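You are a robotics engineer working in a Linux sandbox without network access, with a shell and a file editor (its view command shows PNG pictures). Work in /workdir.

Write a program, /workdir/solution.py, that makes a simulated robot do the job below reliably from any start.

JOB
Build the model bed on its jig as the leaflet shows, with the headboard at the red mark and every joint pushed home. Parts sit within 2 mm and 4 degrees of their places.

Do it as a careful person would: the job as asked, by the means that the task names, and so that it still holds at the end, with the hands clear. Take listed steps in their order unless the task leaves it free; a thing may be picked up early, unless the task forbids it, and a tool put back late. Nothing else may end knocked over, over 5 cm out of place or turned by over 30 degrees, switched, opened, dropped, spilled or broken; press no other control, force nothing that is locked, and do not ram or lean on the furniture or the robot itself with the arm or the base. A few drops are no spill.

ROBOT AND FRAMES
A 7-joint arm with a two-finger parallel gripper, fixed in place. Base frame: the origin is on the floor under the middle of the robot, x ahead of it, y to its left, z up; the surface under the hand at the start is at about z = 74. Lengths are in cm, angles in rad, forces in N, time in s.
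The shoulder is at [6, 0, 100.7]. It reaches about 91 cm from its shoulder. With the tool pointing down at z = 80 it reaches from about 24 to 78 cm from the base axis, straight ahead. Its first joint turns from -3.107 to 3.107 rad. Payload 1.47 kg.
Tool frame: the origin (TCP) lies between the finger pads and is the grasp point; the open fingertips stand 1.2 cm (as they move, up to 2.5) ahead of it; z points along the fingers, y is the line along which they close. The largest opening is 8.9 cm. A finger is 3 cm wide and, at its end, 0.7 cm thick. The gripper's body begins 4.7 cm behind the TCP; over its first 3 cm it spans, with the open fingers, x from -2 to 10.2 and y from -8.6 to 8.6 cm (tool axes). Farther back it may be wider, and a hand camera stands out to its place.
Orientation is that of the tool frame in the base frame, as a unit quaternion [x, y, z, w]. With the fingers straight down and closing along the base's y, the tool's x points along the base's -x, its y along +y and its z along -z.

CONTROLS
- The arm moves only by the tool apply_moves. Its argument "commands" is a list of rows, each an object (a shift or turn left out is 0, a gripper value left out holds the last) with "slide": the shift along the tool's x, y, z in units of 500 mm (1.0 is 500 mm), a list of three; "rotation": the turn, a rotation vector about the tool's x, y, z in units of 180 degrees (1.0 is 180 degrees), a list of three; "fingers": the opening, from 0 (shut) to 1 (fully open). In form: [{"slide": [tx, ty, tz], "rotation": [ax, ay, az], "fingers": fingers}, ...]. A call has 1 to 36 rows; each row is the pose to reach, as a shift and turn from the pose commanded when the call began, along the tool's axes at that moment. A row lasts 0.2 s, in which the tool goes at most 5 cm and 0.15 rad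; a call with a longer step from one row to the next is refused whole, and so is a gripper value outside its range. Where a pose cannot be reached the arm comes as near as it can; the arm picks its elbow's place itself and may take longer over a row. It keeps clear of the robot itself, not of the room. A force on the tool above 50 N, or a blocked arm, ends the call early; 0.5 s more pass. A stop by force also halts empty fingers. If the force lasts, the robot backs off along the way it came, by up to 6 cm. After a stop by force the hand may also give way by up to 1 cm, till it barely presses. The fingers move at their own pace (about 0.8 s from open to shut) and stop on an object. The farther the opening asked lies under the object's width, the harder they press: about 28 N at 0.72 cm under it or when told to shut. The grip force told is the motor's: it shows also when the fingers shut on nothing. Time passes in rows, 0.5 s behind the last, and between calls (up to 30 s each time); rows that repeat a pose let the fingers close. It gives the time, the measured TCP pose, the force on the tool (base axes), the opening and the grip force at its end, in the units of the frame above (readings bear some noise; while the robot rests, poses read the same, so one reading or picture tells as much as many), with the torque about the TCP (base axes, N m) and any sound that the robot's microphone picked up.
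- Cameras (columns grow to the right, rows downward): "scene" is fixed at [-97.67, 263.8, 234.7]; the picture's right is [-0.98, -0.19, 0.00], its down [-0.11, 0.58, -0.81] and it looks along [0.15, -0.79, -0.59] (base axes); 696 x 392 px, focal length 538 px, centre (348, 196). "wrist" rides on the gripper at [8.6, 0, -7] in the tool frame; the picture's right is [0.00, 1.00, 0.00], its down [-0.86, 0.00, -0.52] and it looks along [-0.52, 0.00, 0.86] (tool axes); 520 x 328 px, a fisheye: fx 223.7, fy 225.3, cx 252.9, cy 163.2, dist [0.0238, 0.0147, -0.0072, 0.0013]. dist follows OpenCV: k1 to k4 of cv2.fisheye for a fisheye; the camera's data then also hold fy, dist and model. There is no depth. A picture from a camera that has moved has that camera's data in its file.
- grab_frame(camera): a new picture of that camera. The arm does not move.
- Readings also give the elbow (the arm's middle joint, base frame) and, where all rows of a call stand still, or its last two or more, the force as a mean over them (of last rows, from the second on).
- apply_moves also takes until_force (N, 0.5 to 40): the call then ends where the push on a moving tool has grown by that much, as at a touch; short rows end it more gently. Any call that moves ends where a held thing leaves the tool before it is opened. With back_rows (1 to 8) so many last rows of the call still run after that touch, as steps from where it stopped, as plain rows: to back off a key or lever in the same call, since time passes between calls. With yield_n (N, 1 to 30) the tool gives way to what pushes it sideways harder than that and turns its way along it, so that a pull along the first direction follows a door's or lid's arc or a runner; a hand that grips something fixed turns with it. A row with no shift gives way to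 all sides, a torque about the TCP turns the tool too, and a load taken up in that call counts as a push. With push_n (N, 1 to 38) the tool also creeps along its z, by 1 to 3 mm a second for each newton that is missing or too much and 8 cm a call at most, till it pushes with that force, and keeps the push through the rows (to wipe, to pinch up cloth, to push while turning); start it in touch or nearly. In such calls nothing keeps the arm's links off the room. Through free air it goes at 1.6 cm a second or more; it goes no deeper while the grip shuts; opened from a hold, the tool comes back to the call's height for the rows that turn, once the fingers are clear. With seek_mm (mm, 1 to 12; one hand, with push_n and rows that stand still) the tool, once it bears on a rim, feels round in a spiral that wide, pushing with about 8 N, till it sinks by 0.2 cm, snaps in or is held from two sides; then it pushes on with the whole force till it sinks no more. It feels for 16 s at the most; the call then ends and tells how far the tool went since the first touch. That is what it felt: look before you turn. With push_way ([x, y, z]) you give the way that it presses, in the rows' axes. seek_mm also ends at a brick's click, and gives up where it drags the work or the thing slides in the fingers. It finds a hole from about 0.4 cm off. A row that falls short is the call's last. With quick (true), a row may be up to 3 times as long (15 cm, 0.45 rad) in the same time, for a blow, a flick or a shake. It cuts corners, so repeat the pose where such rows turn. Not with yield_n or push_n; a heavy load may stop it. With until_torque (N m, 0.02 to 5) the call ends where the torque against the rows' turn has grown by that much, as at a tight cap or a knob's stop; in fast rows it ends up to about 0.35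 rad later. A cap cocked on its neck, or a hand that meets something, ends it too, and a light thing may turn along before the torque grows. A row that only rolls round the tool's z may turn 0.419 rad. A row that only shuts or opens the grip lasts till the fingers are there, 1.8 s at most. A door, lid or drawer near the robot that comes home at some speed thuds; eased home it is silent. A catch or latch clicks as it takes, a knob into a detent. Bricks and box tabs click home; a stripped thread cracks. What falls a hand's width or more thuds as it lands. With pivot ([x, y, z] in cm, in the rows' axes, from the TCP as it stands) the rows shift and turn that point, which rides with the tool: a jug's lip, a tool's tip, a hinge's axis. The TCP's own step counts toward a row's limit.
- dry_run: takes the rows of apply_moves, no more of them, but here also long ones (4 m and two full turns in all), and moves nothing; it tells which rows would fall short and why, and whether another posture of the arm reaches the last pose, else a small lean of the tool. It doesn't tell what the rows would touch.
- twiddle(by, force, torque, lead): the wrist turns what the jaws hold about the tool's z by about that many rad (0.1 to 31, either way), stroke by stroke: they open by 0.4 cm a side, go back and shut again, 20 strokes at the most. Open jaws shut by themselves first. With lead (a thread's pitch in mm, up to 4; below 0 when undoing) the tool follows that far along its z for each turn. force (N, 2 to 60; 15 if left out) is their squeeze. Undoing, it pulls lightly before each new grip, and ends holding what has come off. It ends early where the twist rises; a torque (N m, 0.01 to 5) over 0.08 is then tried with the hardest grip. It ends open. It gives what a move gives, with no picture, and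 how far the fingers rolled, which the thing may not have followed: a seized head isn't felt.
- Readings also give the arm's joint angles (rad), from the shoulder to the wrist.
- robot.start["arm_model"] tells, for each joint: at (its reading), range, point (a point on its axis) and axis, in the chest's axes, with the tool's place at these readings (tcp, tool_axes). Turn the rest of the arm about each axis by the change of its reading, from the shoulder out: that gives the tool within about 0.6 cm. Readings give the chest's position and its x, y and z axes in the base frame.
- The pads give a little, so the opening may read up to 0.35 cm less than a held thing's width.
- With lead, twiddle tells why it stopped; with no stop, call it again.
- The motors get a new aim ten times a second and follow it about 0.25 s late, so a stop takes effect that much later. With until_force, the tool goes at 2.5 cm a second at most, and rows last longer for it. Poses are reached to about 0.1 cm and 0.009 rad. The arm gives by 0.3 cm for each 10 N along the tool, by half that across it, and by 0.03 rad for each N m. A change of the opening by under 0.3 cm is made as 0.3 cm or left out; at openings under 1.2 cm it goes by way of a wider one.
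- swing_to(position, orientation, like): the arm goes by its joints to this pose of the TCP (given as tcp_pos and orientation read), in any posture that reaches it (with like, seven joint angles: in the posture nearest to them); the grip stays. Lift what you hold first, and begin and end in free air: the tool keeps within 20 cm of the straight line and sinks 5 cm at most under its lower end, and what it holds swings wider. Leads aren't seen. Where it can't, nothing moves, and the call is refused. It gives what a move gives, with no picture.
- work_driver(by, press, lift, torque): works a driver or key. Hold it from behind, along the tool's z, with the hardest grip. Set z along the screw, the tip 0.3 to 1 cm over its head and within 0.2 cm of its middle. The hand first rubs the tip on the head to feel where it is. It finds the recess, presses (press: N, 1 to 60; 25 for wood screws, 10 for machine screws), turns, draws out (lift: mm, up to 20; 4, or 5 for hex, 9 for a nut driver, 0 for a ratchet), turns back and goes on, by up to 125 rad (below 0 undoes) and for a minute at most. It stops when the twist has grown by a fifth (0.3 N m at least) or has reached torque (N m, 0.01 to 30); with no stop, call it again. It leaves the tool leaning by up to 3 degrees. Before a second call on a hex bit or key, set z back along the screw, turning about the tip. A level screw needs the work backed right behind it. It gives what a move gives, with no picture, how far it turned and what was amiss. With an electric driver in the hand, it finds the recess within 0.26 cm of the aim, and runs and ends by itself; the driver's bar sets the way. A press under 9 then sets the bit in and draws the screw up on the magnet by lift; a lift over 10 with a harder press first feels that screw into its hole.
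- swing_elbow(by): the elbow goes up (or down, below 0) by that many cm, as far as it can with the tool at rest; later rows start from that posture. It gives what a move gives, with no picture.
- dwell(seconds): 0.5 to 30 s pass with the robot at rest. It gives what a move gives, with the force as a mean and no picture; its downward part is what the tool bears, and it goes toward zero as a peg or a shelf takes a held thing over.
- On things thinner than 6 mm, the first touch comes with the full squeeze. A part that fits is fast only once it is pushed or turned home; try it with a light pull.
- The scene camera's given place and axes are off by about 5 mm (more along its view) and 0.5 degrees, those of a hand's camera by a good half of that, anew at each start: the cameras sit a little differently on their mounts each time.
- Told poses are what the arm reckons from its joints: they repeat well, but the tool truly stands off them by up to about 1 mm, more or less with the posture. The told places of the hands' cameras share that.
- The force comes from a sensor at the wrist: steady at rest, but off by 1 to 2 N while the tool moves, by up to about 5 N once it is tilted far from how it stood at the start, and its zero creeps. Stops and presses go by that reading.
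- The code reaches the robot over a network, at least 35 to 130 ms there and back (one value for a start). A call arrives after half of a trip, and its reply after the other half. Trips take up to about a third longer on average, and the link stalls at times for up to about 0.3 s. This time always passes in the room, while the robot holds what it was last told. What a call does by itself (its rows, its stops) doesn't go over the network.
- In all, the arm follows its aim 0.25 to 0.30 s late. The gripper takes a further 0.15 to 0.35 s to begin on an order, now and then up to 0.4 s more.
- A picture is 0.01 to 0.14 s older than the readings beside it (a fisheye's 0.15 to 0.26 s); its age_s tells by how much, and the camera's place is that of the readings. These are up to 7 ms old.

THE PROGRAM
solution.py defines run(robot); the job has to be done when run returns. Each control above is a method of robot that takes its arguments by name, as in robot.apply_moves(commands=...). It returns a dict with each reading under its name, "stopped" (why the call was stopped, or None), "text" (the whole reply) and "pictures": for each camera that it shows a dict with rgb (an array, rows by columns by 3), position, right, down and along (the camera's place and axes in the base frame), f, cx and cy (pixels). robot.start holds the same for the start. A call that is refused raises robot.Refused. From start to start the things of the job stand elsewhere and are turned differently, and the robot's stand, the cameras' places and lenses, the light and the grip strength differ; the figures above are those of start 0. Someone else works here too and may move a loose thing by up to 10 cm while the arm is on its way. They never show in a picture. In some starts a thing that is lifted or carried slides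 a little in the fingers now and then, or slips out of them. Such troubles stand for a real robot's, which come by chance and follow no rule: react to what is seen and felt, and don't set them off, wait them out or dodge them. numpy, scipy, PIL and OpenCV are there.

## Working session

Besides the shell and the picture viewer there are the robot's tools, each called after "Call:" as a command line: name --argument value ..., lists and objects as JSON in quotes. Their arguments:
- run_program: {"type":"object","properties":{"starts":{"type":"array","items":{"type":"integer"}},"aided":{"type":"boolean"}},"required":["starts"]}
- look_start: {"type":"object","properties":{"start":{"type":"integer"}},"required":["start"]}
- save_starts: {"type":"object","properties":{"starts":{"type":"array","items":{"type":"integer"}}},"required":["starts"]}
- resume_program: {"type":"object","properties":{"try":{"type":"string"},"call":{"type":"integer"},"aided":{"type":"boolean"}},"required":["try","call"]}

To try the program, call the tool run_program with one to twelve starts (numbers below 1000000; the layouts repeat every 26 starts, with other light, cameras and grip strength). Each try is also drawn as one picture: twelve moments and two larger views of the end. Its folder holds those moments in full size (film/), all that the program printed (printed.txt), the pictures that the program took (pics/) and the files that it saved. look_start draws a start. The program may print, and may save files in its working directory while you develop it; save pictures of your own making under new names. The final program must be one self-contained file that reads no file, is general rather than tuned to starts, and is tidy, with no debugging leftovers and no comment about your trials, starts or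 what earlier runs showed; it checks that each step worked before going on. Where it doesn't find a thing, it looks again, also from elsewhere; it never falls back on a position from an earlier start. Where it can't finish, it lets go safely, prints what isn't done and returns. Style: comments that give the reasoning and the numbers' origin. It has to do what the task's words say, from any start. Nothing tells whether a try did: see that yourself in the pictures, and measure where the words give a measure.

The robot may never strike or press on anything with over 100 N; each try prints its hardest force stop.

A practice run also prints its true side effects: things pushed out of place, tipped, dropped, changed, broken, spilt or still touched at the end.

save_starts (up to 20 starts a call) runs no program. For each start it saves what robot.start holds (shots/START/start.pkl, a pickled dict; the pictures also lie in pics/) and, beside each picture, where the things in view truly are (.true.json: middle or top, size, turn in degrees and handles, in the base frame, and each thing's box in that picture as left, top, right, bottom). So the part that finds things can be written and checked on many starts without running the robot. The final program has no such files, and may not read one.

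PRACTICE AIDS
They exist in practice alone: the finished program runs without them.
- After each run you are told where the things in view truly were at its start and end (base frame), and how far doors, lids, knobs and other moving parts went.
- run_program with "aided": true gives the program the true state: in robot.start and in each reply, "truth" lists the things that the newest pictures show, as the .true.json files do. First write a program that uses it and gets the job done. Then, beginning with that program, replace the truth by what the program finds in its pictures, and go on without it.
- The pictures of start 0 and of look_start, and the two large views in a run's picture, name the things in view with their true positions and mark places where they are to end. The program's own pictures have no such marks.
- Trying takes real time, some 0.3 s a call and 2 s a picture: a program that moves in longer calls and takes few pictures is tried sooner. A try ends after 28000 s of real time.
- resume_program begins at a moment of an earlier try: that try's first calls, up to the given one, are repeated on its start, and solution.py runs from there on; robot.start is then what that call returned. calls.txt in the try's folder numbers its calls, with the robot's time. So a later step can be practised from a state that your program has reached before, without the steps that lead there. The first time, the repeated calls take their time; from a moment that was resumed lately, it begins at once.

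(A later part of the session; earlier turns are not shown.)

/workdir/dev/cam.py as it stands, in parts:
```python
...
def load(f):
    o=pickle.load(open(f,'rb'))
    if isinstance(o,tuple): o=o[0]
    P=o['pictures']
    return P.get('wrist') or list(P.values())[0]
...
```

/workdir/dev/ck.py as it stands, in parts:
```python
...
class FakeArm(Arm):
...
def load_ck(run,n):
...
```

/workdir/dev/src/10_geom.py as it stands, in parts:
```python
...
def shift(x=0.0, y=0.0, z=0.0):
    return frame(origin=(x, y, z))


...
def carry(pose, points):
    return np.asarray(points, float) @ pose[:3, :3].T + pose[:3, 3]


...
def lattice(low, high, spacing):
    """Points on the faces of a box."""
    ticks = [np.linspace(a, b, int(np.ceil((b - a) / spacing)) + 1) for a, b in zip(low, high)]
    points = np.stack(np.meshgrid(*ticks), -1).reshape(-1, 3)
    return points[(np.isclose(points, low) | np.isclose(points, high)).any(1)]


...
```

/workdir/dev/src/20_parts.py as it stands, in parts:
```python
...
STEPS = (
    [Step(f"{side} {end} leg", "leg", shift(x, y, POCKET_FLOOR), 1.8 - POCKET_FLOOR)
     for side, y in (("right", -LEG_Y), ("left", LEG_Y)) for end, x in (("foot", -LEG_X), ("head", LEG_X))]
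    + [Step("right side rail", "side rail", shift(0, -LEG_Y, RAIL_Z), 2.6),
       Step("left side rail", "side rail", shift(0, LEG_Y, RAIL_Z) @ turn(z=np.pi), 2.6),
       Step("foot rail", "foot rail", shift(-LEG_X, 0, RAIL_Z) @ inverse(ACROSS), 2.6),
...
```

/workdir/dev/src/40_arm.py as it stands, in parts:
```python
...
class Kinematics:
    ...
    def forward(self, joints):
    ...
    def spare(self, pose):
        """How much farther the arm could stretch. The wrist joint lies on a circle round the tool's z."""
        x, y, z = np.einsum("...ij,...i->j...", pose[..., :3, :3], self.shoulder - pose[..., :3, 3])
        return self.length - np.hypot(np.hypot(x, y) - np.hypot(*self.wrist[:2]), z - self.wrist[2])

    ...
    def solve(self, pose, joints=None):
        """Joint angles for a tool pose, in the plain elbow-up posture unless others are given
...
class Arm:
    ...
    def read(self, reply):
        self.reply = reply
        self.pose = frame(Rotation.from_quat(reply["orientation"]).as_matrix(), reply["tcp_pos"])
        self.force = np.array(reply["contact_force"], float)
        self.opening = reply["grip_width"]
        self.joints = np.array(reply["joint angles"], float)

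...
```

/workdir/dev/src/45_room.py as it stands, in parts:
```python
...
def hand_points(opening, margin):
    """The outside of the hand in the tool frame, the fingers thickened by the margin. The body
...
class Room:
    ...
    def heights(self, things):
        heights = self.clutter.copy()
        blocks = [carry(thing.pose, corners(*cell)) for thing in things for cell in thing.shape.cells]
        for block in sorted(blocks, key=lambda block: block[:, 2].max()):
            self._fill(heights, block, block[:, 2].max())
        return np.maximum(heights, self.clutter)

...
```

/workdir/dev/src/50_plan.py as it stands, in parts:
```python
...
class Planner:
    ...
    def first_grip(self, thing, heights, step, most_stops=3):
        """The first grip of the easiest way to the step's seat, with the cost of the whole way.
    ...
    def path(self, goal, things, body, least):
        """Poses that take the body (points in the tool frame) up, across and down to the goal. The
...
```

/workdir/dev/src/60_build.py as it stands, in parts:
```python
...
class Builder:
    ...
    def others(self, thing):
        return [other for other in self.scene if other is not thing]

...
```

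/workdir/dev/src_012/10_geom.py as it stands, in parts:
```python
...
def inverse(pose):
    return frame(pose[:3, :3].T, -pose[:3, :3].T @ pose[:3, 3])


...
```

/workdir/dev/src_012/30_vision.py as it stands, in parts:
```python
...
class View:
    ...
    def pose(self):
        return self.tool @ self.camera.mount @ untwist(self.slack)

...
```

Call:
run_program --starts '[1,4,5,8,10,12]'

```text
start 1: the program ran to its end; ended at 697 s after 387 calls; force stops 0; side effects: none; picture: runs/017_start1/film.png
truly, at the start (base frame, cm): model leg middle [40.3, 42.3, 76.8], turned 160.0 degrees; model leg middle [36.4, 56.6, 76.8], turned -178.0 degrees; model leg middle [37.5, -3.2, 76.8], turned 68.0 degrees; model leg middle [36.3, -15.1, 76.8], turned 165.0 degrees; long side rail middle [38.5, 17.5, 75.3], turned 92.0 degrees; long side rail middle [43.8, 19.6, 75.3], turned -86.0 degrees; foot rail middle [56.1, -0.8, 75.3], turned -6.0 degrees; notched head rail middle [70.1, 36.6, 75.3], turned -4.0 degrees; centre beam middle [57.5, -5.2, 74.7], turned -1.0 degrees; model slat middle [62.8, -10.0, 74.5], turned 3.0 degrees; model slat middle [59.3, -15.1, 74.5], turned -4.0 degrees; model slat middle [56.4, -22.6, 74.5], turned -1.0 degrees; model slat middle [57.9, -27.6, 74.5], turned -180.0 degrees; model slat middle [66.0, 60.5, 74.5], turned 4.0 degrees; forked post middle [42.8, 52.6, 75.0], turned -8.0 degrees; forked post middle [44.0, -17.2, 75.0], turned -10.0 degrees
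truly, at the end (base frame, cm): model leg middle [50.3, 6.0, 77.8], turned 90.0 degrees; model leg middle [50.3, 29.0, 77.8], turned 90.0 degrees; model leg middle [67.3, 29.0, 77.8], turned 90.0 degrees; model leg middle [67.3, 6.0, 77.8], turned 180.0 degrees; long side rail middle [67.3, 17.5, 79.3], turned 90.0 degrees; long side rail middle [50.3, 17.5, 79.3], turned -90.0 degrees; foot rail middle [58.8, 6.0, 79.3], turned 0.0 degrees; notched head rail middle [58.8, 29.0, 79.3], turned 180.0 degrees; centre beam middle [58.8, 17.5, 79.3], turned 90.0 degrees; model slat middle [58.8, 13.7, 80.5], turned 0.0 degrees; model slat middle [58.8, 9.9, 80.5], turned 0.0 degrees; model slat middle [58.8, 17.5, 80.5], turned 0.0 degrees; model slat middle [58.8, 21.3, 80.5], turned 180.0 degrees; model slat middle [58.8, 25.1, 80.5], turned 0.0 degrees; forked post middle [64.3, 29.0, 83.8], turned -90.0 degrees; forked post middle [53.3, 29.0, 83.8], turned -90.0 degrees
left foot leg: a part is not where it was
left post: the part has slid in the fingers
The bed is built.

start 4: the program ran to its end; ended at 781 s after 436 calls; force stops 0; side effects: none; picture: runs/017_start4/film.png
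truly, at the start (base frame, cm): model leg middle [37.3, 47.9, 76.8], turned 174.0 degrees; model leg middle [37.3, 41.9, 76.8], turned 162.0 degrees; model leg middle [32.6, 0.5, 76.8], turned -154.0 degrees; model leg middle [46.7, -14.5, 76.8], turned -161.0 degrees; long side rail middle [35.6, 22.4, 75.3], turned 83.0 degrees; long side rail middle [41.2, 23.5, 75.3], turned 87.0 degrees; foot rail middle [52.1, 2.9, 75.3], turned 0.0 degrees; notched head rail middle [55.8, 41.0, 75.3], turned 171.0 degrees; centre beam middle [51.0, -0.6, 74.7], turned 2.0 degrees; model slat middle [52.7, -5.5, 74.5], turned -2.0 degrees; model slat middle [63.6, -13.8, 74.5], turned -13.0 degrees; model slat middle [57.9, -22.4, 74.5], turned -1.0 degrees; model slat middle [54.6, -19.1, 74.5], turned 0.0 degrees; model slat middle [57.4, 66.5, 74.5], turned -6.0 degrees; forked post middle [37.8, 60.8, 75.0], turned -6.0 degrees; forked post middle [34.9, -11.5, 75.0], turned 7.0 degrees
truly, at the end (base frame, cm): model leg middle [45.3, 11.0, 77.8], turned 90.0 degrees; model leg middle [62.3, 11.0, 77.8], turned 90.0 degrees; model leg middle [62.3, 34.0, 77.8], turned -180.0 degrees; model leg middle [45.3, 34.0, 77.8], turned 180.0 degrees; long side rail middle [62.3, 22.5, 79.3], turned 90.0 degrees; long side rail middle [45.3, 22.4, 79.3], turned -90.0 degrees; foot rail middle [53.8, 11.0, 79.3], turned 0.0 degrees; notched head rail middle [53.9, 34.0, 79.3], turned -180.0 degrees; centre beam middle [53.9, 22.5, 79.3], turned 90.0 degrees; model slat middle [53.9, 14.9, 80.5], turned 0.0 degrees; model slat middle [53.9, 18.7, 80.5], turned 0.0 degrees; model slat middle [53.8, 26.2, 80.5], turned 0.0 degrees; model slat middle [53.9, 22.4, 80.5], turned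 0.0 degrees; model slat middle [53.9, 30.0, 80.5], turned 0.0 degrees; forked post middle [59.4, 34.0, 83.8], turned -90.0 degrees; forked post middle [48.4, 34.0, 83.8], turned 90.0 degrees
plank 1: the part has slid too far in the fingers
plank 1: the part has slid in the fingers
plank 1: the part has slid too far in the fingers
The bed is built.

start 5: the program ran to its end; ended at 771 s after 420 calls; force stops 0; side effects: none; picture: runs/017_start5/film.png
truly, at the start (base frame, cm): model leg middle [52.3, 29.1, 76.8], turned -99.0 degrees; model leg middle [46.3, 36.9, 76.8], turned 98.0 degrees; model leg middle [52.6, -16.1, 76.8], turned -115.0 degrees; model leg middle [46.1, -10.0, 76.8], turned 45.0 degrees; long side rail middle [46.5, 10.2, 75.3], turned -90.0 degrees; long side rail middle [53.6, 5.8, 75.3], turned -92.0 degrees; foot rail middle [70.1, -9.9, 75.3], turned 2.0 degrees; notched head rail middle [68.0, 26.2, 75.3], turned -179.0 degrees; centre beam middle [68.6, -14.7, 74.7], turned 4.0 degrees; model slat middle [75.9, -20.0, 74.5], turned 5.0 degrees; model slat middle [67.9, -24.2, 74.5], turned 2.0 degrees; model slat middle [79.3, -32.6, 74.5], turned -90.0 degrees; model slat middle [64.1, -35.0, 74.5], turned 2.0 degrees; model slat middle [71.8, 51.1, 74.5], turned 9.0 degrees; forked post middle [50.0, 47.0, 75.0], turned -3.0 degrees; forked post middle [52.3, -25.3, 75.0], turned 34.0 degrees
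truly, at the end (base frame, cm): model leg middle [60.3, 19.1, 77.8], turned -90.0 degrees; model leg middle [60.3, -3.9, 77.8], turned 90.0 degrees; model leg middle [77.3, -3.9, 77.8], turned -90.0 degrees; model leg middle [77.3, 19.1, 77.8], turned 90.0 degrees; long side rail middle [77.3, 7.6, 79.3], turned 90.0 degrees; long side rail middle [60.3, 7.6, 79.3], turned -90.0 degrees; foot rail middle [68.8, -3.9, 79.3], turned 0.0 degrees; notched head rail middle [68.8, 19.1, 79.3], turned -180.0 degrees; centre beam middle [68.8, 7.6, 79.3], turned 90.0 degrees; model slat middle [68.8, 7.6, 80.5], turned 0.0 degrees; model slat middle [68.8, 0.0, 80.5], turned 0.0 degrees; model slat middle [68.8, 15.2, 80.5], turned 0.0 degrees; model slat middle [68.8, 3.8, 80.5], turned 0.0 degrees; model slat middle [68.8, 11.4, 80.5], turned 0.0 degrees; forked post middle [63.3, 19.1, 83.8], turned -90.0 degrees; forked post middle [74.3, 19.1, 83.8], turned 90.0 degrees
plank 3: a part is not where it was
The bed is built.

start 8: the program ran to its end; ended at 660 s after 381 calls; force stops 0; side effects: none; picture: runs/017_start8/film.png
truly, at the start (base frame, cm): model leg middle [42.2, 45.9, 76.8], turned 141.0 degrees; model leg middle [43.2, 28.3, 76.8], turned 20.0 degrees; model leg middle [55.3, -38.0, 76.8], turned 151.0 degrees; model leg middle [54.8, -30.7, 76.8], turned -154.0 degrees; long side rail middle [41.2, -0.1, 75.3], turned 87.0 degrees; long side rail middle [49.2, 9.7, 75.3], turned -92.0 degrees; foot rail middle [66.9, -14.5, 75.3], turned 9.0 degrees; notched head rail middle [65.0, 20.5, 75.3], turned 178.0 degrees; centre beam middle [52.2, -21.0, 74.7], turned -2.0 degrees; model slat middle [61.6, -25.1, 74.5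], turned -2.0 degrees; model slat middle [74.6, -30.6, 74.5], turned 180.0 degrees; model slat middle [69.3, -38.2, 74.5], turned -150.0 degrees; model slat middle [50.4, -43.8, 74.5], turned -6.0 degrees; model slat middle [69.8, 46.6, 74.5], turned 3.0 degrees; forked post middle [48.7, 39.5, 75.0], turned -2.0 degrees; forked post middle [45.6, -33.1, 75.0], turned 22.0 degrees
truly, at the end (base frame, cm): model leg middle [72.3, -9.0, 77.8], turned 90.0 degrees; model leg middle [55.3, -9.0, 77.8], turned 0.0 degrees; model leg middle [72.3, 14.1, 77.8], turned -180.0 degrees; model leg middle [55.3, 14.0, 77.8], turned -90.0 degrees; long side rail middle [55.3, 2.5, 79.3], turned -90.0 degrees; long side rail middle [72.4, 2.6, 79.3], turned 90.0 degrees; foot rail middle [63.8, -9.0, 79.3], turned 0.0 degrees; notched head rail middle [63.9, 14.0, 79.3], turned -180.0 degrees; centre beam middle [63.8, 2.5, 79.3], turned 90.0 degrees; model slat middle [63.8, -5.1, 80.5], turned 0.0 degrees; model slat middle [63.9, 2.5, 80.5], turned -180.0 degrees; model slat middle [63.9, 6.4, 80.5], turned -180.0 degrees; model slat middle [63.8, -1.3, 80.5], turned 0.0 degrees; model slat middle [63.8, 10.1, 80.5], turned -180.0 degrees; forked post middle [69.4, 14.0, 83.8], turned -90.0 degrees; forked post middle [58.4, 14.1, 83.8], turned 90.0 degrees
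The bed is built.

start 10: the program ran to its end; ended at 792 s after 415 calls; force stops 0; side effects: none; picture: runs/017_start10/film.png
truly, at the start (base frame, cm): model leg middle [36.7, 44.6, 76.8], turned 121.0 degrees; model leg middle [32.9, 60.0, 76.8], turned -117.0 degrees; model leg middle [30.6, -6.1, 76.8], turned 98.0 degrees; model leg middle [30.5, -11.3, 76.8], turned -99.0 degrees; long side rail middle [33.1, 17.1, 75.3], turned 93.0 degrees; long side rail middle [40.0, 11.8, 75.3], turned -90.0 degrees; foot rail middle [61.2, -1.9, 75.3], turned -3.0 degrees; notched head rail middle [48.2, 36.0, 75.3], turned 179.0 degrees; centre beam middle [46.2, -6.2, 74.7], turned 0.0 degrees; model slat middle [57.4, -10.8, 74.5], turned -5.0 degrees; model slat middle [56.6, -15.5, 74.5], turned -2.0 degrees; model slat middle [55.4, -19.4, 74.5], turned 0.0 degrees; model slat middle [50.4, -27.7, 74.5], turned 42.0 degrees; model slat middle [54.8, 60.0, 74.5], turned 0.0 degrees; forked post middle [41.0, 56.4, 75.0], turned 3.0 degrees; forked post middle [37.5, -14.6, 75.0], turned 4.0 degrees
truly, at the end (base frame, cm): model leg middle [62.3, 29.0, 77.8], turned 90.0 degrees; model leg middle [62.3, 6.0, 77.8], turned -180.0 degrees; model leg middle [45.3, 6.0, 77.8], turned -180.0 degrees; model leg middle [45.3, 29.0, 77.8], turned -90.0 degrees; long side rail middle [62.3, 17.5, 79.3], turned 90.0 degrees; long side rail middle [45.3, 17.5, 79.3], turned -90.0 degrees; foot rail middle [53.8, 6.0, 79.3], turned 0.0 degrees; notched head rail middle [53.9, 29.0, 79.3], turned -180.0 degrees; centre beam middle [53.8, 17.5, 79.3], turned 90.0 degrees; model slat middle [53.8, 9.9, 80.5], turned 0.0 degrees; model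 slat middle [53.8, 13.7, 80.5], turned 0.0 degrees; model slat middle [53.8, 21.3, 80.5], turned 0.0 degrees; model slat middle [53.8, 17.5, 80.5], turned 0.0 degrees; model slat middle [53.8, 25.1, 80.5], turned 0.0 degrees; forked post middle [59.4, 29.0, 83.8], turned -90.0 degrees; forked post middle [48.4, 29.0, 83.8], turned 90.0 degrees
plank 1: the part has slid too far in the fingers
The bed is built.

start 12: the program ran to its end; ended at 433 s after 279 calls; force stops 0; side effects: none; picture: runs/017_start12/film.png
truly, at the start (base frame, cm): model leg middle [42.8, 36.6, 76.8], turned -140.0 degrees; model leg middle [41.9, 49.2, 76.8], turned 131.0 degrees; model leg middle [46.7, -13.2, 76.8], turned -117.0 degrees; model leg middle [41.8, -20.5, 76.8], turned -32.0 degrees; long side rail middle [42.5, 16.5, 75.3], turned 96.0 degrees; long side rail middle [47.6, 16.0, 75.3], turned -91.0 degrees; foot rail middle [57.4, -6.2, 75.3], turned 5.0 degrees; notched head rail middle [65.5, 30.8, 75.3], turned 177.0 degrees; centre beam middle [64.2, -10.4, 74.7], turned 0.0 degrees; model slat middle [64.9, -15.6, 74.5], turned 1.0 degrees; model slat middle [62.1, -20.3, 74.5], turned 0.0 degrees; model slat middle [73.0, -23.8, 74.5], turned -179.0 degrees; model slat middle [67.1, -31.9, 74.5], turned 34.0 degrees; model slat middle [73.1, 53.8, 74.5], turned 1.0 degrees; forked post middle [48.2, 51.1, 75.0], turned -4.0 degrees; forked post middle [47.9, -26.4, 75.0], turned 11.0 degrees
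truly, at the end (base frame, cm): model leg middle [72.3, 1.1, 77.8], turned -180.0 degrees; model leg middle [55.3, 24.0, 77.8], turned 90.0 degrees; model leg middle [55.3, 1.0, 77.8], turned -90.0 degrees; model leg middle [72.3, 24.0, 77.8], turned 0.0 degrees; long side rail middle [72.3, 12.5, 79.3], turned 90.0 degrees; long side rail middle [55.3, 12.4, 79.3], turned -90.0 degrees; foot rail middle [63.8, 1.0, 79.3], turned 0.0 degrees; notched head rail middle [63.8, 24.0, 79.3], turned -180.0 degrees; centre beam middle [63.8, 12.5, 79.3], turned 90.0 degrees; model slat middle [63.8, 4.9, 80.5], turned 0.0 degrees; model slat middle [63.8, 8.7, 80.5], turned 0.0 degrees; model slat middle [63.8, 16.3, 80.5], turned -180.0 degrees; model slat middle [63.8, 12.5, 80.5], turned 0.0 degrees; model slat middle [61.7, -11.5, 74.5], turned -1.0 degrees; forked post middle [48.2, 51.1, 75.0], turned -4.0 degrees; forked post middle [47.9, -26.4, 75.0], turned 11.0 degrees
slat 5: the robot refused a move: it found no way there; nothing moved
slat 5: the robot refused a move: it found no way there; nothing moved
slat 5: the robot refused a move: it found no way there; nothing moved
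slat 5: the robot refused a move: it found no way there; nothing moved
slat 5: the robot refused a move: it found no way there; nothing moved
slat 5: the robot refused a move: it found no way there; nothing moved
slat 5: the robot refused a move: it found no way there; nothing moved
slat 5: the robot refused a move: it found no way there; nothing moved
slat 5: the robot refused a move: it found no way there; nothing moved
slat 5: the robot refused a move: it found no way there; nothing moved
slat 5: the robot refused a move: it found no way there; nothing moved
slat 5: the robot refused a move: it found no way there; nothing moved
Not done: slat 5, right post, left post, plank 1, plank 2, plank 3, cap
```

```bash
cd /workdir
for s in 1 4 5 8 10 12; do echo "== $s"; grep -n "SEEK\|SLID\|TROUBLE\|TRAVEL\|DROP\|UNSEATED\|FORGET\| drag\|find again" runs/017_start$s/log.txt | cut -c1-210 | awk '!/refused a move/ || !n++'; done
```

```text
== 1
33:  SEEK [-0.027  0.07  -0.126 -0.012  0.001  0.001] [ 0.  -0.6  0.6] 113.7 stopped in row 3: it sank and bears again, or is held from two sides; the commanded pose is now the measured one
41: TROUBLE a part is not where it was
49: find again [40.252 42.371 76.811] []
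65:  SEEK [-0.054  0.147 -0.096 -0.005  0.001 -0.001] [ 0.2 -0.6 -0.2] 158.3 stopped in row 3: it sank and bears again, or is held from two sides; the commanded pose is now the measured one
83:  SEEK [-0.05   0.115 -0.145 -0.003 -0.005 -0.002] [0.  0.8 0. ] 186.4 stopped in row 3: it sank and bears again, or is held from two sides; the commanded pose is now the measured one
149:  SEEK [ 0.191  0.041 -0.026 -0.002 -0.019 -0.007] [0.2 0.4 1.2] 282.3 stopped in row 3: it sank and bears again, or is held from two sides; the commanded pose is now the measured one
231:  SEEK [ 0.138  0.051 -0.159 -0.02   0.004 -0.012] [4.1 5.8 6.4] 405.6 None
241:  SLID
286:  SEEK [-0.049  0.071  0.004 -0.01   0.007 -0.   ] [-0.6  1.8  8.2] 512.3 None
299:  SLID
302: TROUBLE the part has slid in the fingers
343:  TRAVEL out of reach [57.33 40.01 84.95] [ 3.063 -1.344 -1.614  1.309 -1.388  1.566  1.18 ]
== 4
17:  SEEK [-0.014  0.207 -0.19  -0.001 -0.005  0.002] [0.3 0.  0.7] 93.1 stopped in row 3: it sank and bears again, or is held from two sides; the commanded pose is now the measured one
35:  SEEK [-0.021  0.085 -0.07   0.009 -0.001 -0.   ] [-0.4  0.5  0.6] 118.7 stopped in row 3: it sank and bears again, or is held from two sides; the commanded pose is now the measured one
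53:  SEEK [-0.048  0.148 -0.186 -0.007  0.001  0.004] [-0.7  0.3  1.1] 144.1 stopped in row 3: it sank and bears again, or is held from two sides; the commanded pose is now the measured one
71:  SEEK [ 0.026  0.072 -0.224 -0.03   0.016 -0.003] [  4.  -11.4   9.2] 185.5 None
221: drag slat [-4.619 -1.913  0.   ] stopped in row 6: th [-0.021  0.031  0.055]
227: find again [57.392 66.46  74.477] []
302:  SEEK [-0.028  0.108 -0.459 -0.019  0.009 -0.009] [0.9 4.  9.7] 563.9 None
308:  TRAVEL out of reach [52.85 42.26 90.01] [ 3.063 -1.229 -1.581  1.426 -1.337  1.581  1.347]
313:  SLID
317:  SLID
320: TROUBLE the part has slid too far in the fingers
324:  SLID
327: TROUBLE the part has slid in the fingers
340:  SLID
346: TROUBLE the part has slid too far in the fingers
== 5
49:  SEEK [ 0.009  0.137 -0.052 -0.005  0.    -0.001] [ 1.  -0.2  0.9] 134.2 stopped in row 3: it sank and bears again, or is held from two sides; the commanded pose is now the measured one
62:  SLID
116:  SEEK [-0.095 -0.073 -0.053 -0.001 -0.005 -0.001] [-0.3  0.1  0.8] 231.3 stopped in row 3: it sank and bears again, or is held from two sides; the commanded pose is now the measured one
134:  SEEK [ 0.098  0.003 -0.07  -0.    -0.013  0.002] [0.4 0.3 0.5] 257.6 stopped in row 3: it sank and bears again, or is held from two sides; the commanded pose is now the measured one
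200:  SEEK [-0.157 -0.208 -0.228  0.005 -0.006  0.006] [-10.1  -6.9  10.2] 354.9 None
222: drag slat [-7.391  3.061  0.   ] stopped in row 6: th [ 0.021 -0.006  0.097]
228: find again [ 79.291 -32.605  74.395] []
277:  SEEK [-0.056  0.249 -0.159 -0.007  0.028  0.001] [3.7 3.1 5.5] 506.4 None
305:  SEEK [ 0.225 -0.022 -0.374 -0.    -0.012 -0.014] [-1.2 -0.9  9. ] 568.5 None
323:  SEEK [ 0.162  0.292  0.221 -0.018  0.017 -0.01 ] [6.3 6.1 5.9] 612.3 None
331:  SEEK [ 0.031 -0.192  0.099 -0.005  0.009  0.012] [-1.7 -1.3  7.6] 636.1 None
366: TROUBLE a part is not where it was
375: find again [69.842 39.609 75.117] []
== 8
17:  SEEK [-0.044  0.042 -0.106 -0.018  0.011 -0.015] [-1.3 -3.2  8.1] 106.0 None
35:  SEEK [-0.004  0.081 -0.063 -0.003 -0.005  0.003] [ 0.2 -0.1  0.3] 132.7 stopped in row 3: it sank and bears again, or is held from two sides; the commanded pose is now the measured one
53:  SEEK [ 0.011  0.11  -0.074 -0.004  0.001  0.01 ] [-0.1 -0.2  1. ] 157.7 stopped in row 3: it sank and bears again, or is held from two sides; the commanded pose is now the measured one
71:  SEEK [-0.043  0.124 -0.035 -0.003 -0.     0.009] [0.5 0.1 0.4] 181.7 stopped in row 3: it sank and bears again, or is held from two sides; the commanded pose is now the measured one
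279:  SEEK [ 0.08  -0.038 -0.152 -0.002  0.002  0.001] [ 0.1 -0.1  0.1] 496.7 stopped in row 3: it sank and bears again, or is held from two sides; the commanded pose is now the measured one
315:  SLID
348:  SLID
== 10
18:  SEEK [-0.044  0.134 -0.098  0.003  0.001  0.006] [ 0.6 -0.2  0.5] 163.6 stopped in row 3: it sank and bears again, or is held from two sides; the commanded pose is now the measured one
36:  SEEK [ 0.015  0.031 -0.078 -0.016  0.006 -0.   ] [-4.  -6.9  9.9] 204.3 None
54:  SEEK [ 0.034  0.056 -0.094 -0.003 -0.004  0.003] [-0.1  0.   1. ] 232.0 stopped in row 3: it sank and bears again, or is held from two sides; the commanded pose is now the measured one
72:  SEEK [ 0.004  0.129 -0.142 -0.006 -0.003 -0.001] [0.  0.6 0.8] 257.7 stopped in row 3: it sank and bears again, or is held from two sides; the commanded pose is now the measured one
123:  SEEK [-0.117 -0.056 -0.073 -0.005 -0.001 -0.002] [ 0.5 -0.1  1.3] 329.5 stopped in row 3: it sank and bears again, or is held from two sides; the commanded pose is now the measured one
141:  SEEK [ 0.034  0.025 -0.209 -0.017  0.001  0.02 ] [2.5 4.1 5.9] 370.3 None
159:  SEEK [-0.082  0.075 -0.094 -0.017 -0.01  -0.008] [0.6 0.6 0.9] 400.3 stopped in row 3: it sank and bears again, or is held from two sides; the commanded pose is now the measured one
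225:  SEEK [ 0.056  0.01  -0.157 -0.002 -0.001  0.03 ] [-8.2 -1.7 11.3] 507.4 None
243:  SEEK [ 0.208  0.071 -0.163 -0.014  0.004  0.006] [1.9 1.4 9.3] 546.5 None
271:  SEEK [-0.049 -0.027 -0.146 -0.003  0.003 -0.001] [0.1 0.3 1. ] 596.4 stopped in row 3: it sank and bears again, or is held from two sides; the commanded pose is now the measured one
307:  SLID
313: TROUBLE the part has slid too far in the fingers
== 12
33:  SEEK [-0.047  0.077 -0.13  -0.004 -0.001  0.004] [0.2 0.5 0.4] 111.8 stopped in row 3: it sank and bears again, or is held from two sides; the commanded pose is now the measured one
51:  SEEK [ 0.008  0.143 -0.105 -0.001 -0.002 -0.003] [-0.3 -0.3  0.2] 138.2 stopped in row 3: it sank and bears again, or is held from two sides; the commanded pose is now the measured one
69:  SEEK [-0.031  0.098 -0.074 -0.003 -0.001  0.001] [-0.4  0.1  1.1] 164.0 stopped in row 3: it sank and bears again, or is held from two sides; the commanded pose is now the measured one
235:  TRAVEL out of reach [61.58 12.19 85.55] [ 0.405  1.328 -1.185  0.511 -2.019 -1.595  3.079]
236: TROUBLE the robot refused a move: it found no way there; nothing moved
239:  TRAVEL out of reach [62.94 -9.09 79.51] [ 0.024  1.475 -1.395  0.48  -1.765 -1.566  2.688]
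243:  TRAVEL out of reach [62.76 -9.36 82.44] [ 0.014  1.449 -1.48   0.457 -1.705 -1.627  2.693]
247:  TRAVEL out of reach [62.49 -9.6  84.46] [ 0.049  1.412 -1.482  0.539 -1.724 -1.646  2.644]
251:  TRAVEL out of reach [62.39 -9.9  86.8 ] [ 0.003  1.372 -1.449  0.457 -1.759 -1.67   2.681]
255:  TRAVEL out of reach [ 62.23 -10.31  87.86] [-0.024  1.326 -1.286  0.426 -1.918 -1.648  2.709]
259:  TRAVEL out of reach [ 62.07 -10.56  88.96] [ 0.017  1.295 -1.306  0.52  -1.922 -1.646  2.658]
263:  TRAVEL out of reach [ 61.91 -10.78  90.12] [ 0.026  1.267 -1.295  0.552 -1.943 -1.648  2.639]
267:  TRAVEL out of reach [ 61.78 -10.87  91.12] [-0.021  1.262 -1.271  0.459 -1.957 -1.672  2.684]
271:  TRAVEL out of reach [ 61.58 -11.21  92.37] [-0.052  1.218 -1.107  0.428 -2.11  -1.655  2.71 ]
275:  TRAVEL out of reach [ 61.53 -11.34  92.79] [-0.045  1.211 -1.126  0.442 -2.098 -1.658  2.709]
279:  TRAVEL out of reach [ 61.48 -11.43  93.17] [-0.045  1.206 -1.14   0.443 -2.086 -1.665  2.704]
281:  TRAVEL out of reach [ 61.39 -11.58  94.2 ] [-0.038  1.185 -1.145  0.464 -2.087 -1.667  2.691]
```

View /workdir/runs/017_start4/film.png

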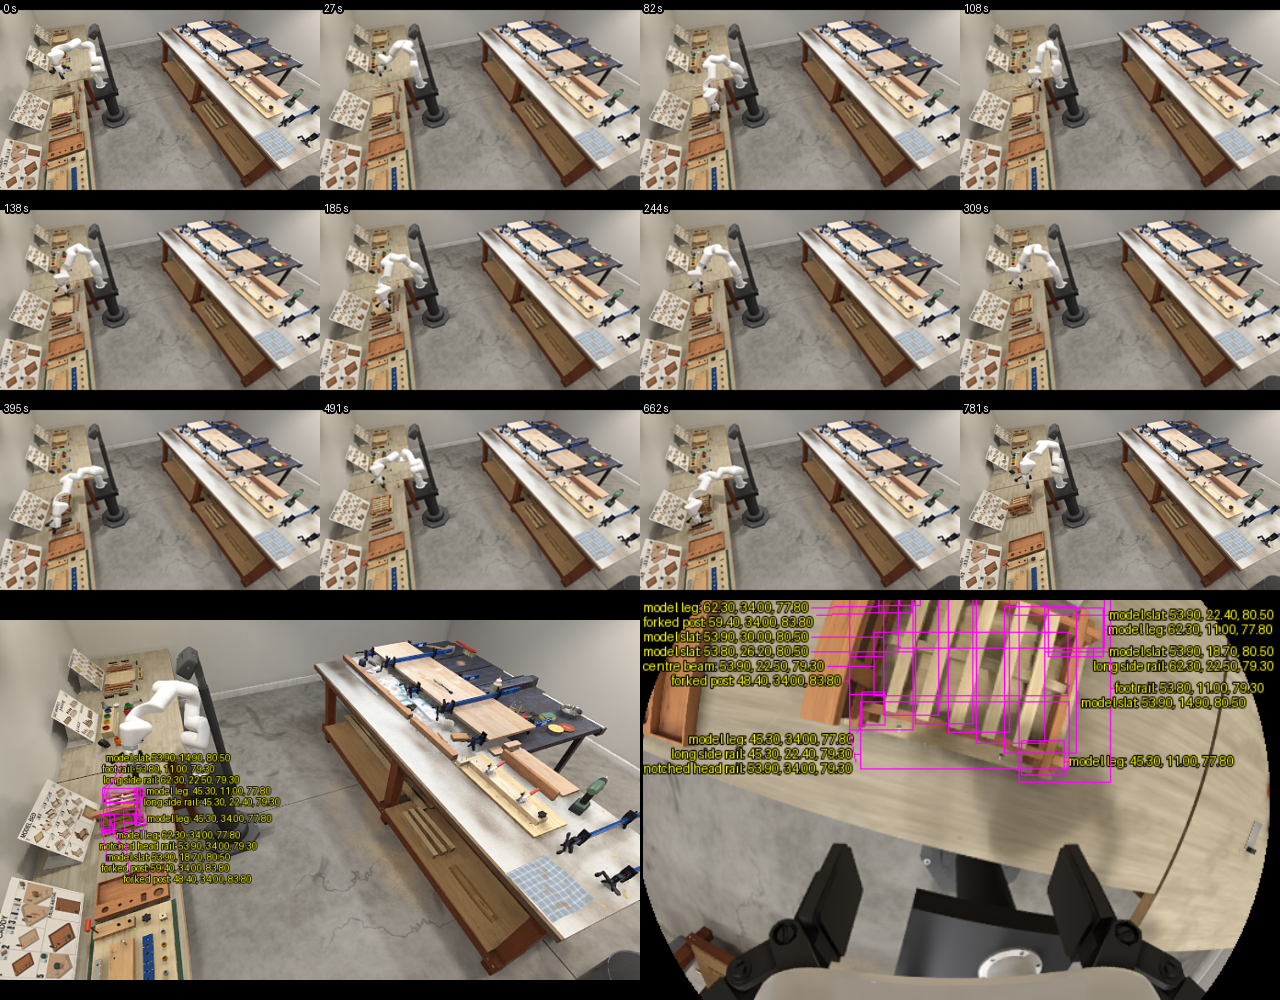

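```bash
cd /workdir && cat > dev/post.py <<'E'
exec(open('/workdir/dev/ck.py').read())
for run in sys.argv[1:]:
    print(run)
    for f in sorted(glob.glob(f'/workdir/runs/{run}/c0*.pkl')):
        c=pickle.load(open(f,'rb')); a=FakeArm(c); k=a.kinematics
        if c['held'] is not None: continue
        j=k.solve(a.pose); e=k.forward(j)[2][3] if j is not None else None
        print(f[-8:-4],len(c['built']),np.round(a.pose[:3,3]),np.round(a.joints,1),'elbow',np.round(c['reply']['elbow']),'plain',None if j is None else np.round(e), round(float(k.spare(a.pose)),1))
print(k.range.T)
E
python3 dev/post.py 017_start12 017_start1 | awk '!/ 13 \[/ || n++<3'; sed -n '222,236p' runs/017_start12/log.txt | cut -c1-200
```

```text
017_start12
0037 0 [53. 11. 95.] [ 0.6  0.  -0.4  2.   0.   1.1  1.6] elbow [ 12.   2. 130.] plain [ 12.   1. 130.] 20.4
0050 1 [72.  1. 87.] [ 0.2  0.8 -0.3  1.2  0.2  1.2 -0.1] elbow [ 30.   3. 118.] plain [ 30.   0. 118.] 5.2
0065 2 [72. 24. 87.] [ 0.4  1.  -0.2  0.8  0.2  1.3  0.3] elbow [ 32.  11. 111.] plain [ 32.   9. 112.] 1.1
0082 3 [55.  1. 87.] [ 0.3  0.2 -0.3  2.1  0.1  0.8 -0. ] elbow [ 17.   2. 128.] plain [ 17.   0. 128.] 21.9
0097 4 [55. 24. 87.] [ 0.6  0.4 -0.1  1.9  0.1  0.9  0.4] elbow [ 19.   8. 126.] plain [ 20.   7. 126.] 16.5
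0110 5 [72. 12. 88.] [ 0.2  0.8 -0.1  1.1  0.   1.2 -1.4] elbow [ 30.   5. 117.] plain [ 31.   5. 117.] 3.9
0123 6 [55. 12. 88.] [ 0.3  0.2 -0.1  2.   0.   0.9 -1.4] elbow [ 17.   3. 128.] plain [ 17.   3. 128.] 20.2
0136 7 [65.  1. 88.] [ 0.3  0.5 -0.3  1.6  0.2  1.  -0.1] elbow [ 25.   3. 124.] plain [ 24.   0. 124.] 11.9
0149 8 [64. 24. 88.] [ 0.6  0.6 -0.2  1.5  0.1  1.1  0.3] elbow [ 25.  10. 122.] plain [ 25.   8. 122.] 8.7
0162 9 [64. 14. 88.] [ 0.1  0.5  0.1  1.7  0.1  1.  -1.4] elbow [ 24.   2. 124.] plain [ 24.   3. 124.] 12.6
0177 10 [64.  5. 90.] [ 0.3  0.4 -0.2  1.7  0.1  1.   0. ] elbow [ 23.   3. 125.] plain [ 23.   1. 125.] 12.8
0190 11 [64.  9. 90.] [ 0.3  0.5 -0.2  1.7  0.1  1.   0.1] elbow [ 23.   5. 125.] plain [ 23.   3. 125.] 12.3
0203 12 [64. 12. 90.] [ 0.4  0.5 -0.2  1.6  0.1  1.1  0.1] elbow [ 23.   6. 124.] plain [ 24.   4. 124.] 11.6
0217 13 [63. 16. 90.] [ 0.5  0.4 -0.2  1.8  0.   0.8  0.3] elbow [ 21.   6. 126.] plain [ 21.   5. 126.] 14.7
017_start1
0037 0 [53. 11. 95.] [-0.3  0.1  0.5  2.  -0.   1.1  1.6] elbow [ 12.   1. 130.] plain [ 12.   1. 130.] 20.3
0050 1 [67.  6. 87.] [-0.1  0.6  0.3  1.5 -0.2  1.1  0.2] elbow [ 27.  -1. 122.] plain [ 26.   2. 122.] 9.8
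0067 2 [67. 29. 87.] [ 0.2  0.9  0.4  1.1 -0.3  1.2  0.6] elbow [ 30.   8. 116.] plain [ 29.  11. 116.] 3.7
0069 2 [40. 42. 86.] [ 0.2  0.5  0.8  1.9 -0.4  0.9 -0.1] elbow [ 22.   7. 125.] plain [ 16.  12. 126.] 17.0
0079 2 [26. 39. 89.] [ 0.2 -0.2  0.9  2.5 -0.   0.5  0.7] elbow [  2.   3. 130.] plain [  7.   1. 130.] 32.6
0094 3 [50.  6. 87.] [-0.3  0.1  0.5  2.3 -0.   0.8  0.2] elbow [ 13.   0. 130.] plain [ 13.   1. 130.] 26.4
0109 4 [50. 29. 87.] [ 0.1  0.3  0.5  1.9 -0.2  0.9  0.7] elbow [ 20.   4. 127.] plain [ 18.   8. 127.] 18.3
0122 5 [67. 18. 88.] [-0.   0.7  0.5  1.4 -0.3  1.2 -1.1] elbow [ 29.   1. 120.] plain [ 27.   6. 121.] 7.3
0135 6 [50. 18. 88.] [-0.2  0.1  0.6  2.2 -0.1  0.9 -1.1] elbow [ 15.   1. 129.] plain [ 14.   3. 129.] 23.3
0148 7 [59.  6. 88.] [-0.1  0.3  0.3  1.9 -0.1  0.9  0.2] elbow [ 20.  -0. 127.] plain [ 19.   2. 127.] 17.7
0165 8 [60. 29. 88.] [ 0.3  0.7  0.3  1.2 -0.1  1.3  0.5] elbow [ 28.   8. 119.] plain [ 27.  10. 119.] 5.6
0178 9 [59. 19. 89.] [-0.2  0.4  0.6  1.8 -0.1  0.9 -1.2] elbow [ 22.  -0. 126.] plain [ 20.   4. 126.] 16.1
0192 10 [59. 10. 90.] [ 0.   0.3  0.2  1.9 -0.1  1.   0.2] elbow [ 19.   1. 127.] plain [ 19.   2. 127.] 16.8
0206 11 [59. 14. 90.] [ 0.1  0.3  0.2  1.8 -0.1  1.   0.3] elbow [ 20.   2. 127.] plain [ 20.   4. 127.] 15.8
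0219 12 [59. 18. 90.] [ 0.2  0.4  0.1  1.8 -0.1  1.   0.4] elbow [ 21.   4. 126.] plain [ 20.   5. 126.] 14.9
0235 13 [59. 21. 90.] [ 0.3  0.4  0.1  1.8 -0.   1.   0.4] elbow [ 21.   5. 126.] plain [ 21.   6. 126.] 14.2
0260 14 [59. 25. 90.] [ 2.7 -0.8 -2.   1.6 -0.8  1.3  0.9] elbow [ 29.  -5. 119.] plain [ 22.   7. 125.] 12.3
0287 15 [64. 29. 96.] [ 3.  -0.9 -2.1  1.1 -0.8  1.5  0.8] elbow [ 31.   2. 117.] plain [ 26.  10. 121.] 4.5
0301 15 [ 49. -12.  88.] [ 1.6 -0.6 -2.   2.   0.1  1.2  1.1] elbow [ 11. -19. 123.] plain [ 18.  -9. 127.] 19.4
0316 16 [53. 29. 96.] [ 2.7 -0.7 -1.8  1.7 -0.7  1.3 -0.6] elbow [ 26.  -4. 122.] plain [ 17.   7. 127.] 13.1
0331 17 [58. 29. 92.] [ 2.7 -1.3 -1.4  1.6 -1.5  1.7  1.2] elbow [ 34.  -7. 108.] plain [ 19.   8. 126.] 13.7
0348 18 [57. 29. 94.] [ 0.5  0.4 -0.   1.6  0.   1.2  0.5] elbow [ 21.   9. 125.] plain [ 21.   8. 125.] 10.4
0361 19 [59. 29. 96.] [ 0.6  0.3 -0.1  1.6 -0.1  1.   0.6] elbow [ 18.   8. 126.] plain [ 19.   8. 127.] 12.1
0376 20 [58. 29. 99.] [ 0.6  0.2 -0.1  1.8 -0.2  0.9  0.6] elbow [ 16.   7. 128.] plain [ 16.   6. 128.] 14.8
[[-3.054 -2.025 -3.054 -0.052 -3.054 -1.658 -3.054]
 [ 3.054  2.059  3.054  3.159  3.054  3.107  3.054]]
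  free [-0.145 -0.06   0.015] gain 3.0 True
   [v54 call 223]
  hand [ 0.021  0.064  0.001  0.001  0.001 -0.001] work [-0.023 -0.061  0.045] ev 70/72 5/10
  free [-0.049 -0.048  0.005] gain 2.2 True
   [v55 call 225]
  hand [ 0.002  0.01  -0.003  0.001  0.    -0.   ] work [ 0.035  0.03  -0.067] ev 70/72 7/10
  lower stopped in row 5:  [ 0.06  -0.101 -0.016 -0.002 -0.001 -0.004] [-0.3  0.2  0.4]
  see slat True ev 110/114 15/21
   [v56 call 231]
 pick slat cost 0.1 tilt 0.00 moved [ 0.002 -0.101 -0.005] None w 1.61 27.9 [ 0.002  0.027 -0.042]
  free [ 0.001 -0.027  0.   ] gain -0.0 True
   [v57 call 235]
  hand [-0.002  0.013 -0.007 -0.    -0.001 -0.   ] work [-0.043 -0.015  0.023] ev 64/68 9/10
  TRAVEL out of reach [61.58 12.19 85.55] [ 0.405  1.328 -1.185  0.511 -2.019 -1.595  3.079]
 TROUBLE the robot refused a move: it found no way there; nothing moved
```

```bash
cd /workdir && sed -n '217,238p' runs/017_start12/calls.txt | tr '\n' ';'; echo; sed -n '212,222p' runs/017_start12/log.txt | cut -c1-200; echo; sed -n '235,250p' runs/017_start1/calls.txt | tr '\n' ';'; echo; sed -n '235,262p' runs/017_start1/log.txt | cut -c1-200; cat > dev/t.tmp.py <<'E'
exec(open('/workdir/dev/ck.py').read())
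for run,n in (('017_start12',217),('017_start1',235)):
    b=load_ck(run,n); k=b.arm.kinematics; step=STEPS[13]
    th=[t for t in b.loose if t.kind==step.kind][0]; H=b.room.heights(b.others(th))
    g=b.planner.first_grip(th,H,step,1)
    P=b.planner.path(shift(z=7)@g.part@g.hold,b.scene,hand_points(3.2,0),76.6)
    b.arm.aim=g.part@g.hold
    goal=(shift(z=step.entry+2)@b.jig.pose@step.seat if g.goal is None else shift(z=2.5)@g.goal)@g.hold
    body=np.vstack([hand_points(round(g.width,1),0),carry(inverse(g.hold),lattice(th.shape.low,th.shape.high,1))])
    P+=[b.arm.aim]+b.planner.path(goal,b.others(th),body,b.room.bench); j=b.arm.joints
    for p in P[::2]:
        j2=k.solve(p,j); j=j if j2 is None else j2
        print(np.round(p[:3,3],1),round(float(k.spare(p)),2),round(float(np.arccos(-p[2,2])),2),None if j2 is None else np.round(j,2))
E
python3 dev/t.tmp.py
```

```text
217 356.1 s grab_frame;218 361.0 s apply_moves;219 361.0 s grab_frame;220 362.2 s apply_moves;221 364.0 s apply_moves;222 365.4 s apply_moves;223 365.5 s grab_frame;224 371.6 s apply_moves;225 371.7 s grab_frame;226 373.6 s apply_moves;227 375.1 s apply_moves;228 376.4 s apply_moves;229 378.0 s apply_moves;230 381.1 s apply_moves;231 381.1 s grab_frame;232 382.3 s apply_moves;233 384.1 s apply_moves;234 385.5 s apply_moves;235 385.6 s grab_frame;236 388.9 s apply_moves;237 390.0 s apply_moves;238 392.8 s apply_moves;
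  align 2 [ 0.01  -0.008  0.01  -0.    -0.002  0.005]
   <checkpoint hover call 213>
  lower stopped in row 8:  [-0.066 -0.048 -0.08  -0.    -0.     0.005] [-0.5 -0.1  0.7]
   [v52 call 217]
  measure slat 1 [-0.01  -0.    -0.089] 0.005 ev 101/114 10/10
slat 5 356.0
   <checkpoint step call 217>
  see slat True ev 111/114 10/10
   [v53 call 219]
 pick slat cost 3.9 tilt 0.75 moved [-0.006 -0.034  0.003] None w 1.61 28.3 [ 0.041 -0.035 -0.001]
  free [-0.145 -0.06   0.015] gain 3.0 True

235 409.9 s grab_frame;236 414.8 s apply_moves;237 414.9 s grab_frame;238 416.0 s apply_moves;239 417.9 s apply_moves;240 419.3 s apply_moves;241 419.4 s grab_frame;242 426.3 s apply_moves;243 426.3 s grab_frame;244 428.1 s apply_moves;245 429.6 s apply_moves;246 431.0 s apply_moves;247 432.6 s apply_moves;248 436.6 s apply_moves;249 436.7 s grab_frame;250 437.9 s apply_moves;
slat 5 409.8
   <checkpoint step call 235>
  see slat True ev 111/114 5/10
   [v59 call 237]
 pick slat cost 3.9 tilt 0.75 moved [-0.088  0.027  0.   ] None w 1.58 28.0 [ 0.006  0.007 -0.004]
  free [ 0.301  0.06  -0.017] gain 5.1 False
  SLID
   [v60 call 241]
  hand [ 0.312  0.017  0.059 -0.001 -0.017  0.   ] work [0. 0. 0.] ev 74/76 6/10
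  free [-0.123 -0.083  0.012] gain 0.0 True
   [v61 call 243]
  hand [ 0.001 -0.001  0.001  0.     0.    -0.   ] work [-0.18   0.052 -0.133] ev 74/76 5/10
  lower stopped in row 4:  [ 0.061 -0.048 -0.014  0.002 -0.003  0.002] [-0.5  0.5 -0.4]
  see slat True ev 111/114 15/21
   [v62 call 249]
 pick slat cost 0.1 tilt 0.00 moved [-0.007 -0.075 -0.002] None w 1.58 28.2 [-0.026 -0.005  0.039]
  free [-0.022  0.035 -0.001] gain 1.5 True
   [v63 call 253]
  hand [-0.05   0.041  0.009 -0.     0.001  0.008] work [-0.069  0.045 -0.033] ev 62/66 15/21
  free [ 0.006  0.029 -0.004] gain 0.6 True
   [v64 call 255]
  hand [ 0.014 -0.003  0.004  0.    -0.001 -0.   ] work [-0.083 -0.057 -0.007] ev 58/66 14/21
  align 1 [ 0.034  0.025  0.045  0.003 -0.003 -0.002]
   <checkpoint hover call 256>
  lower stopped in row 7:  [ 0.008 -0.024 -0.065  0.003 -0.001 -0.   ] [-0.2 -0.7  0.4]
   [v65 call 260]
  measure slat 1 [-0.025  0.034 -0.012] 0.004 ev 102/114 15/21
right post 451.5
[63.5 16.2 89.8] 14.65 0.15 [ 0.46  0.39 -0.19  1.78  0.04  0.84  0.25]
[63.8 19.1 89.8] 14.6 0.2 [ 0.5   0.41 -0.19  1.77  0.01  0.78  0.32]
[64.4 24.8 85.4] 14.73 0.29 [ 0.6   0.51 -0.19  1.78 -0.05  0.59  0.47]
[65.1 30.6 85.4] 13.34 0.38 [ 0.71  0.58 -0.23  1.71 -0.12  0.53  0.62]
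[65.7 36.3 84. ] 11.4 0.47 [ 0.83  0.7  -0.29  1.61 -0.19  0.47  0.78]
[66.3 42.1 84. ] 8.77 0.57 [ 0.93  0.82 -0.35  1.45 -0.23  0.48  0.91]
[67.  47.8 84. ] 5.64 0.66 [ 1.    0.97 -0.41  1.24 -0.26  0.52  1.02]
[67.6 53.6 84. ] 2.07 0.75 [ 1.02  1.18 -0.46  0.9  -0.26  0.63  1.1 ]
[67.6 53.6 84. ] 2.07 0.75 [ 1.02  1.18 -0.46  0.9  -0.26  0.63  1.1 ]
[67.6 53.6 80.4] 1.89 0.75 [ 1.02  1.25 -0.47  0.88 -0.27  0.59  1.14]
[66.8 50.7 80.5] 4.53 0.75 [ 1.07  1.12 -0.5   1.15 -0.3   0.46  1.17]
[65.2 45.  81.5] 9.78 0.75 [ 1.14  0.94 -0.58  1.5  -0.36  0.28  1.2 ]
[63.6 39.2 81.5] 14.81 0.75 [ 1.2   0.83 -0.67  1.77 -0.42  0.13  1.24]
[62.1 33.5 82.8] 19.76 0.75 [ 1.27  0.72 -0.79  1.99 -0.49  0.01  1.24]
[60.5 27.7 85.8] 24.51 0.75 [ 1.35  0.57 -0.93  2.17 -0.56 -0.06  1.21]
[58.9 22.  86.2] 28.83 0.75 [ 1.42  0.52 -1.09  2.33 -0.62 -0.17  1.19]
[57.3 16.2 86.2] 32.73 0.75 [ 1.45  0.5  -1.24  2.47 -0.67 -0.3   1.14]
[55.7 10.5 86.2] 36.08 0.75 [ 1.43  0.48 -1.35  2.57 -0.72 -0.42  1.07]
[54.2  4.7 86.2] 38.75 0.75 [ 1.34  0.46 -1.43  2.65 -0.79 -0.54  0.99]
[52.6 -1.  86.2] 40.61 0.75 [ 1.17  0.43 -1.45  2.69 -0.89 -0.65  0.9 ]
[51.  -6.8 85.8] 41.5 0.75 [ 0.9   0.43 -1.38  2.69 -1.   -0.76  0.82]
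[50.2 -9.6 82.8] 41.19 0.75 [ 0.63  0.57 -1.18  2.67 -0.93 -0.93  0.74]
[58.7 21.2 89.7] 14.13 0.02 [ 0.27  0.38  0.12  1.75 -0.03  1.    0.41]
[58.8 24.  89.7] 14.22 0.06 [ 0.32  0.39  0.13  1.75 -0.07  0.94  0.47]
[59.1 29.6 85.6] 14.71 0.17 [ 0.42  0.48  0.12  1.78 -0.18  0.74  0.64]
[59.3 35.2 85.6] 13.63 0.27 [ 0.55  0.53  0.08  1.72 -0.29  0.68  0.8 ]
[59.5 40.8 84.2] 12.04 0.38 [ 0.68  0.63  0.02  1.63 -0.41  0.61  0.97]
[59.8 46.3 84.2] 9.69 0.48 [ 0.81  0.73 -0.05  1.49 -0.5   0.61  1.11]
[60.  51.9 84.2] 6.82 0.59 [ 0.92  0.86 -0.12  1.3  -0.57  0.63  1.22]
[60.2 57.5 84.2] 3.5 0.7 [ 1.    1.04 -0.17  1.03 -0.61  0.7   1.29]
[60.4 60.3 84.2] 1.69 0.75 [ 1.03  1.16 -0.19  0.83 -0.61  0.77  1.3 ]
[60.4 60.3 77.2] 1.22 0.75 [ 1.03  1.31 -0.21  0.76 -0.62  0.71  1.36]
[60.4 60.3 80.7] 1.54 0.75 [ 1.03  1.23 -0.2   0.81 -0.62  0.73  1.33]
[59.3 54.4 81.6] 6.93 0.75 [ 1.07  0.95 -0.27  1.29 -0.73  0.53  1.47]
[58.3 48.5 81.7] 12.14 0.75 [ 1.11  0.8  -0.37  1.59 -0.84  0.39  1.58]
[57.3 42.6 81.7] 17.21 0.75 [ 1.16  0.68 -0.49  1.81 -0.97  0.27  1.7 ]
[56.3 36.7 83.6] 22.23 0.75 [ 1.21  0.54 -0.61  2.01 -1.11  0.19  1.77]
[55.3 30.8 86.1] 26.96 0.75 [ 1.27  0.39 -0.74  2.17 -1.26  0.15  1.83]
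[54.3 24.9 86.4] 31.32 0.75 [ 1.32  0.3  -0.9   2.27 -1.54  0.1   2.  ]
[53.3 19.1 86.4] 35.25 0.75 [ 1.32  0.2  -1.01  2.34 -1.87  0.08  2.21]
[52.3 13.2 86.4] 38.61 0.75 [ 1.23  0.09 -1.03  2.41 -2.16  0.09  2.36]
[51.2  7.3 86.4] 41.23 0.75 [ 1.14 -0.01 -1.06  2.45 -2.44  0.08  2.48]
[50.2  1.4 86. ] 42.94 0.75 [ 1.16 -0.06 -1.19  2.46 -2.83  0.05  2.76]
[49.2 -4.5 82.9] 43.2 0.75 [ 1.59 -0.22 -1.79  2.5  -3.    0.13  2.71]
[49.2 -4.5 79.8] 42.29 0.75 [ 1.84 -0.29 -2.05  2.51 -3.    0.23  2.65]
```

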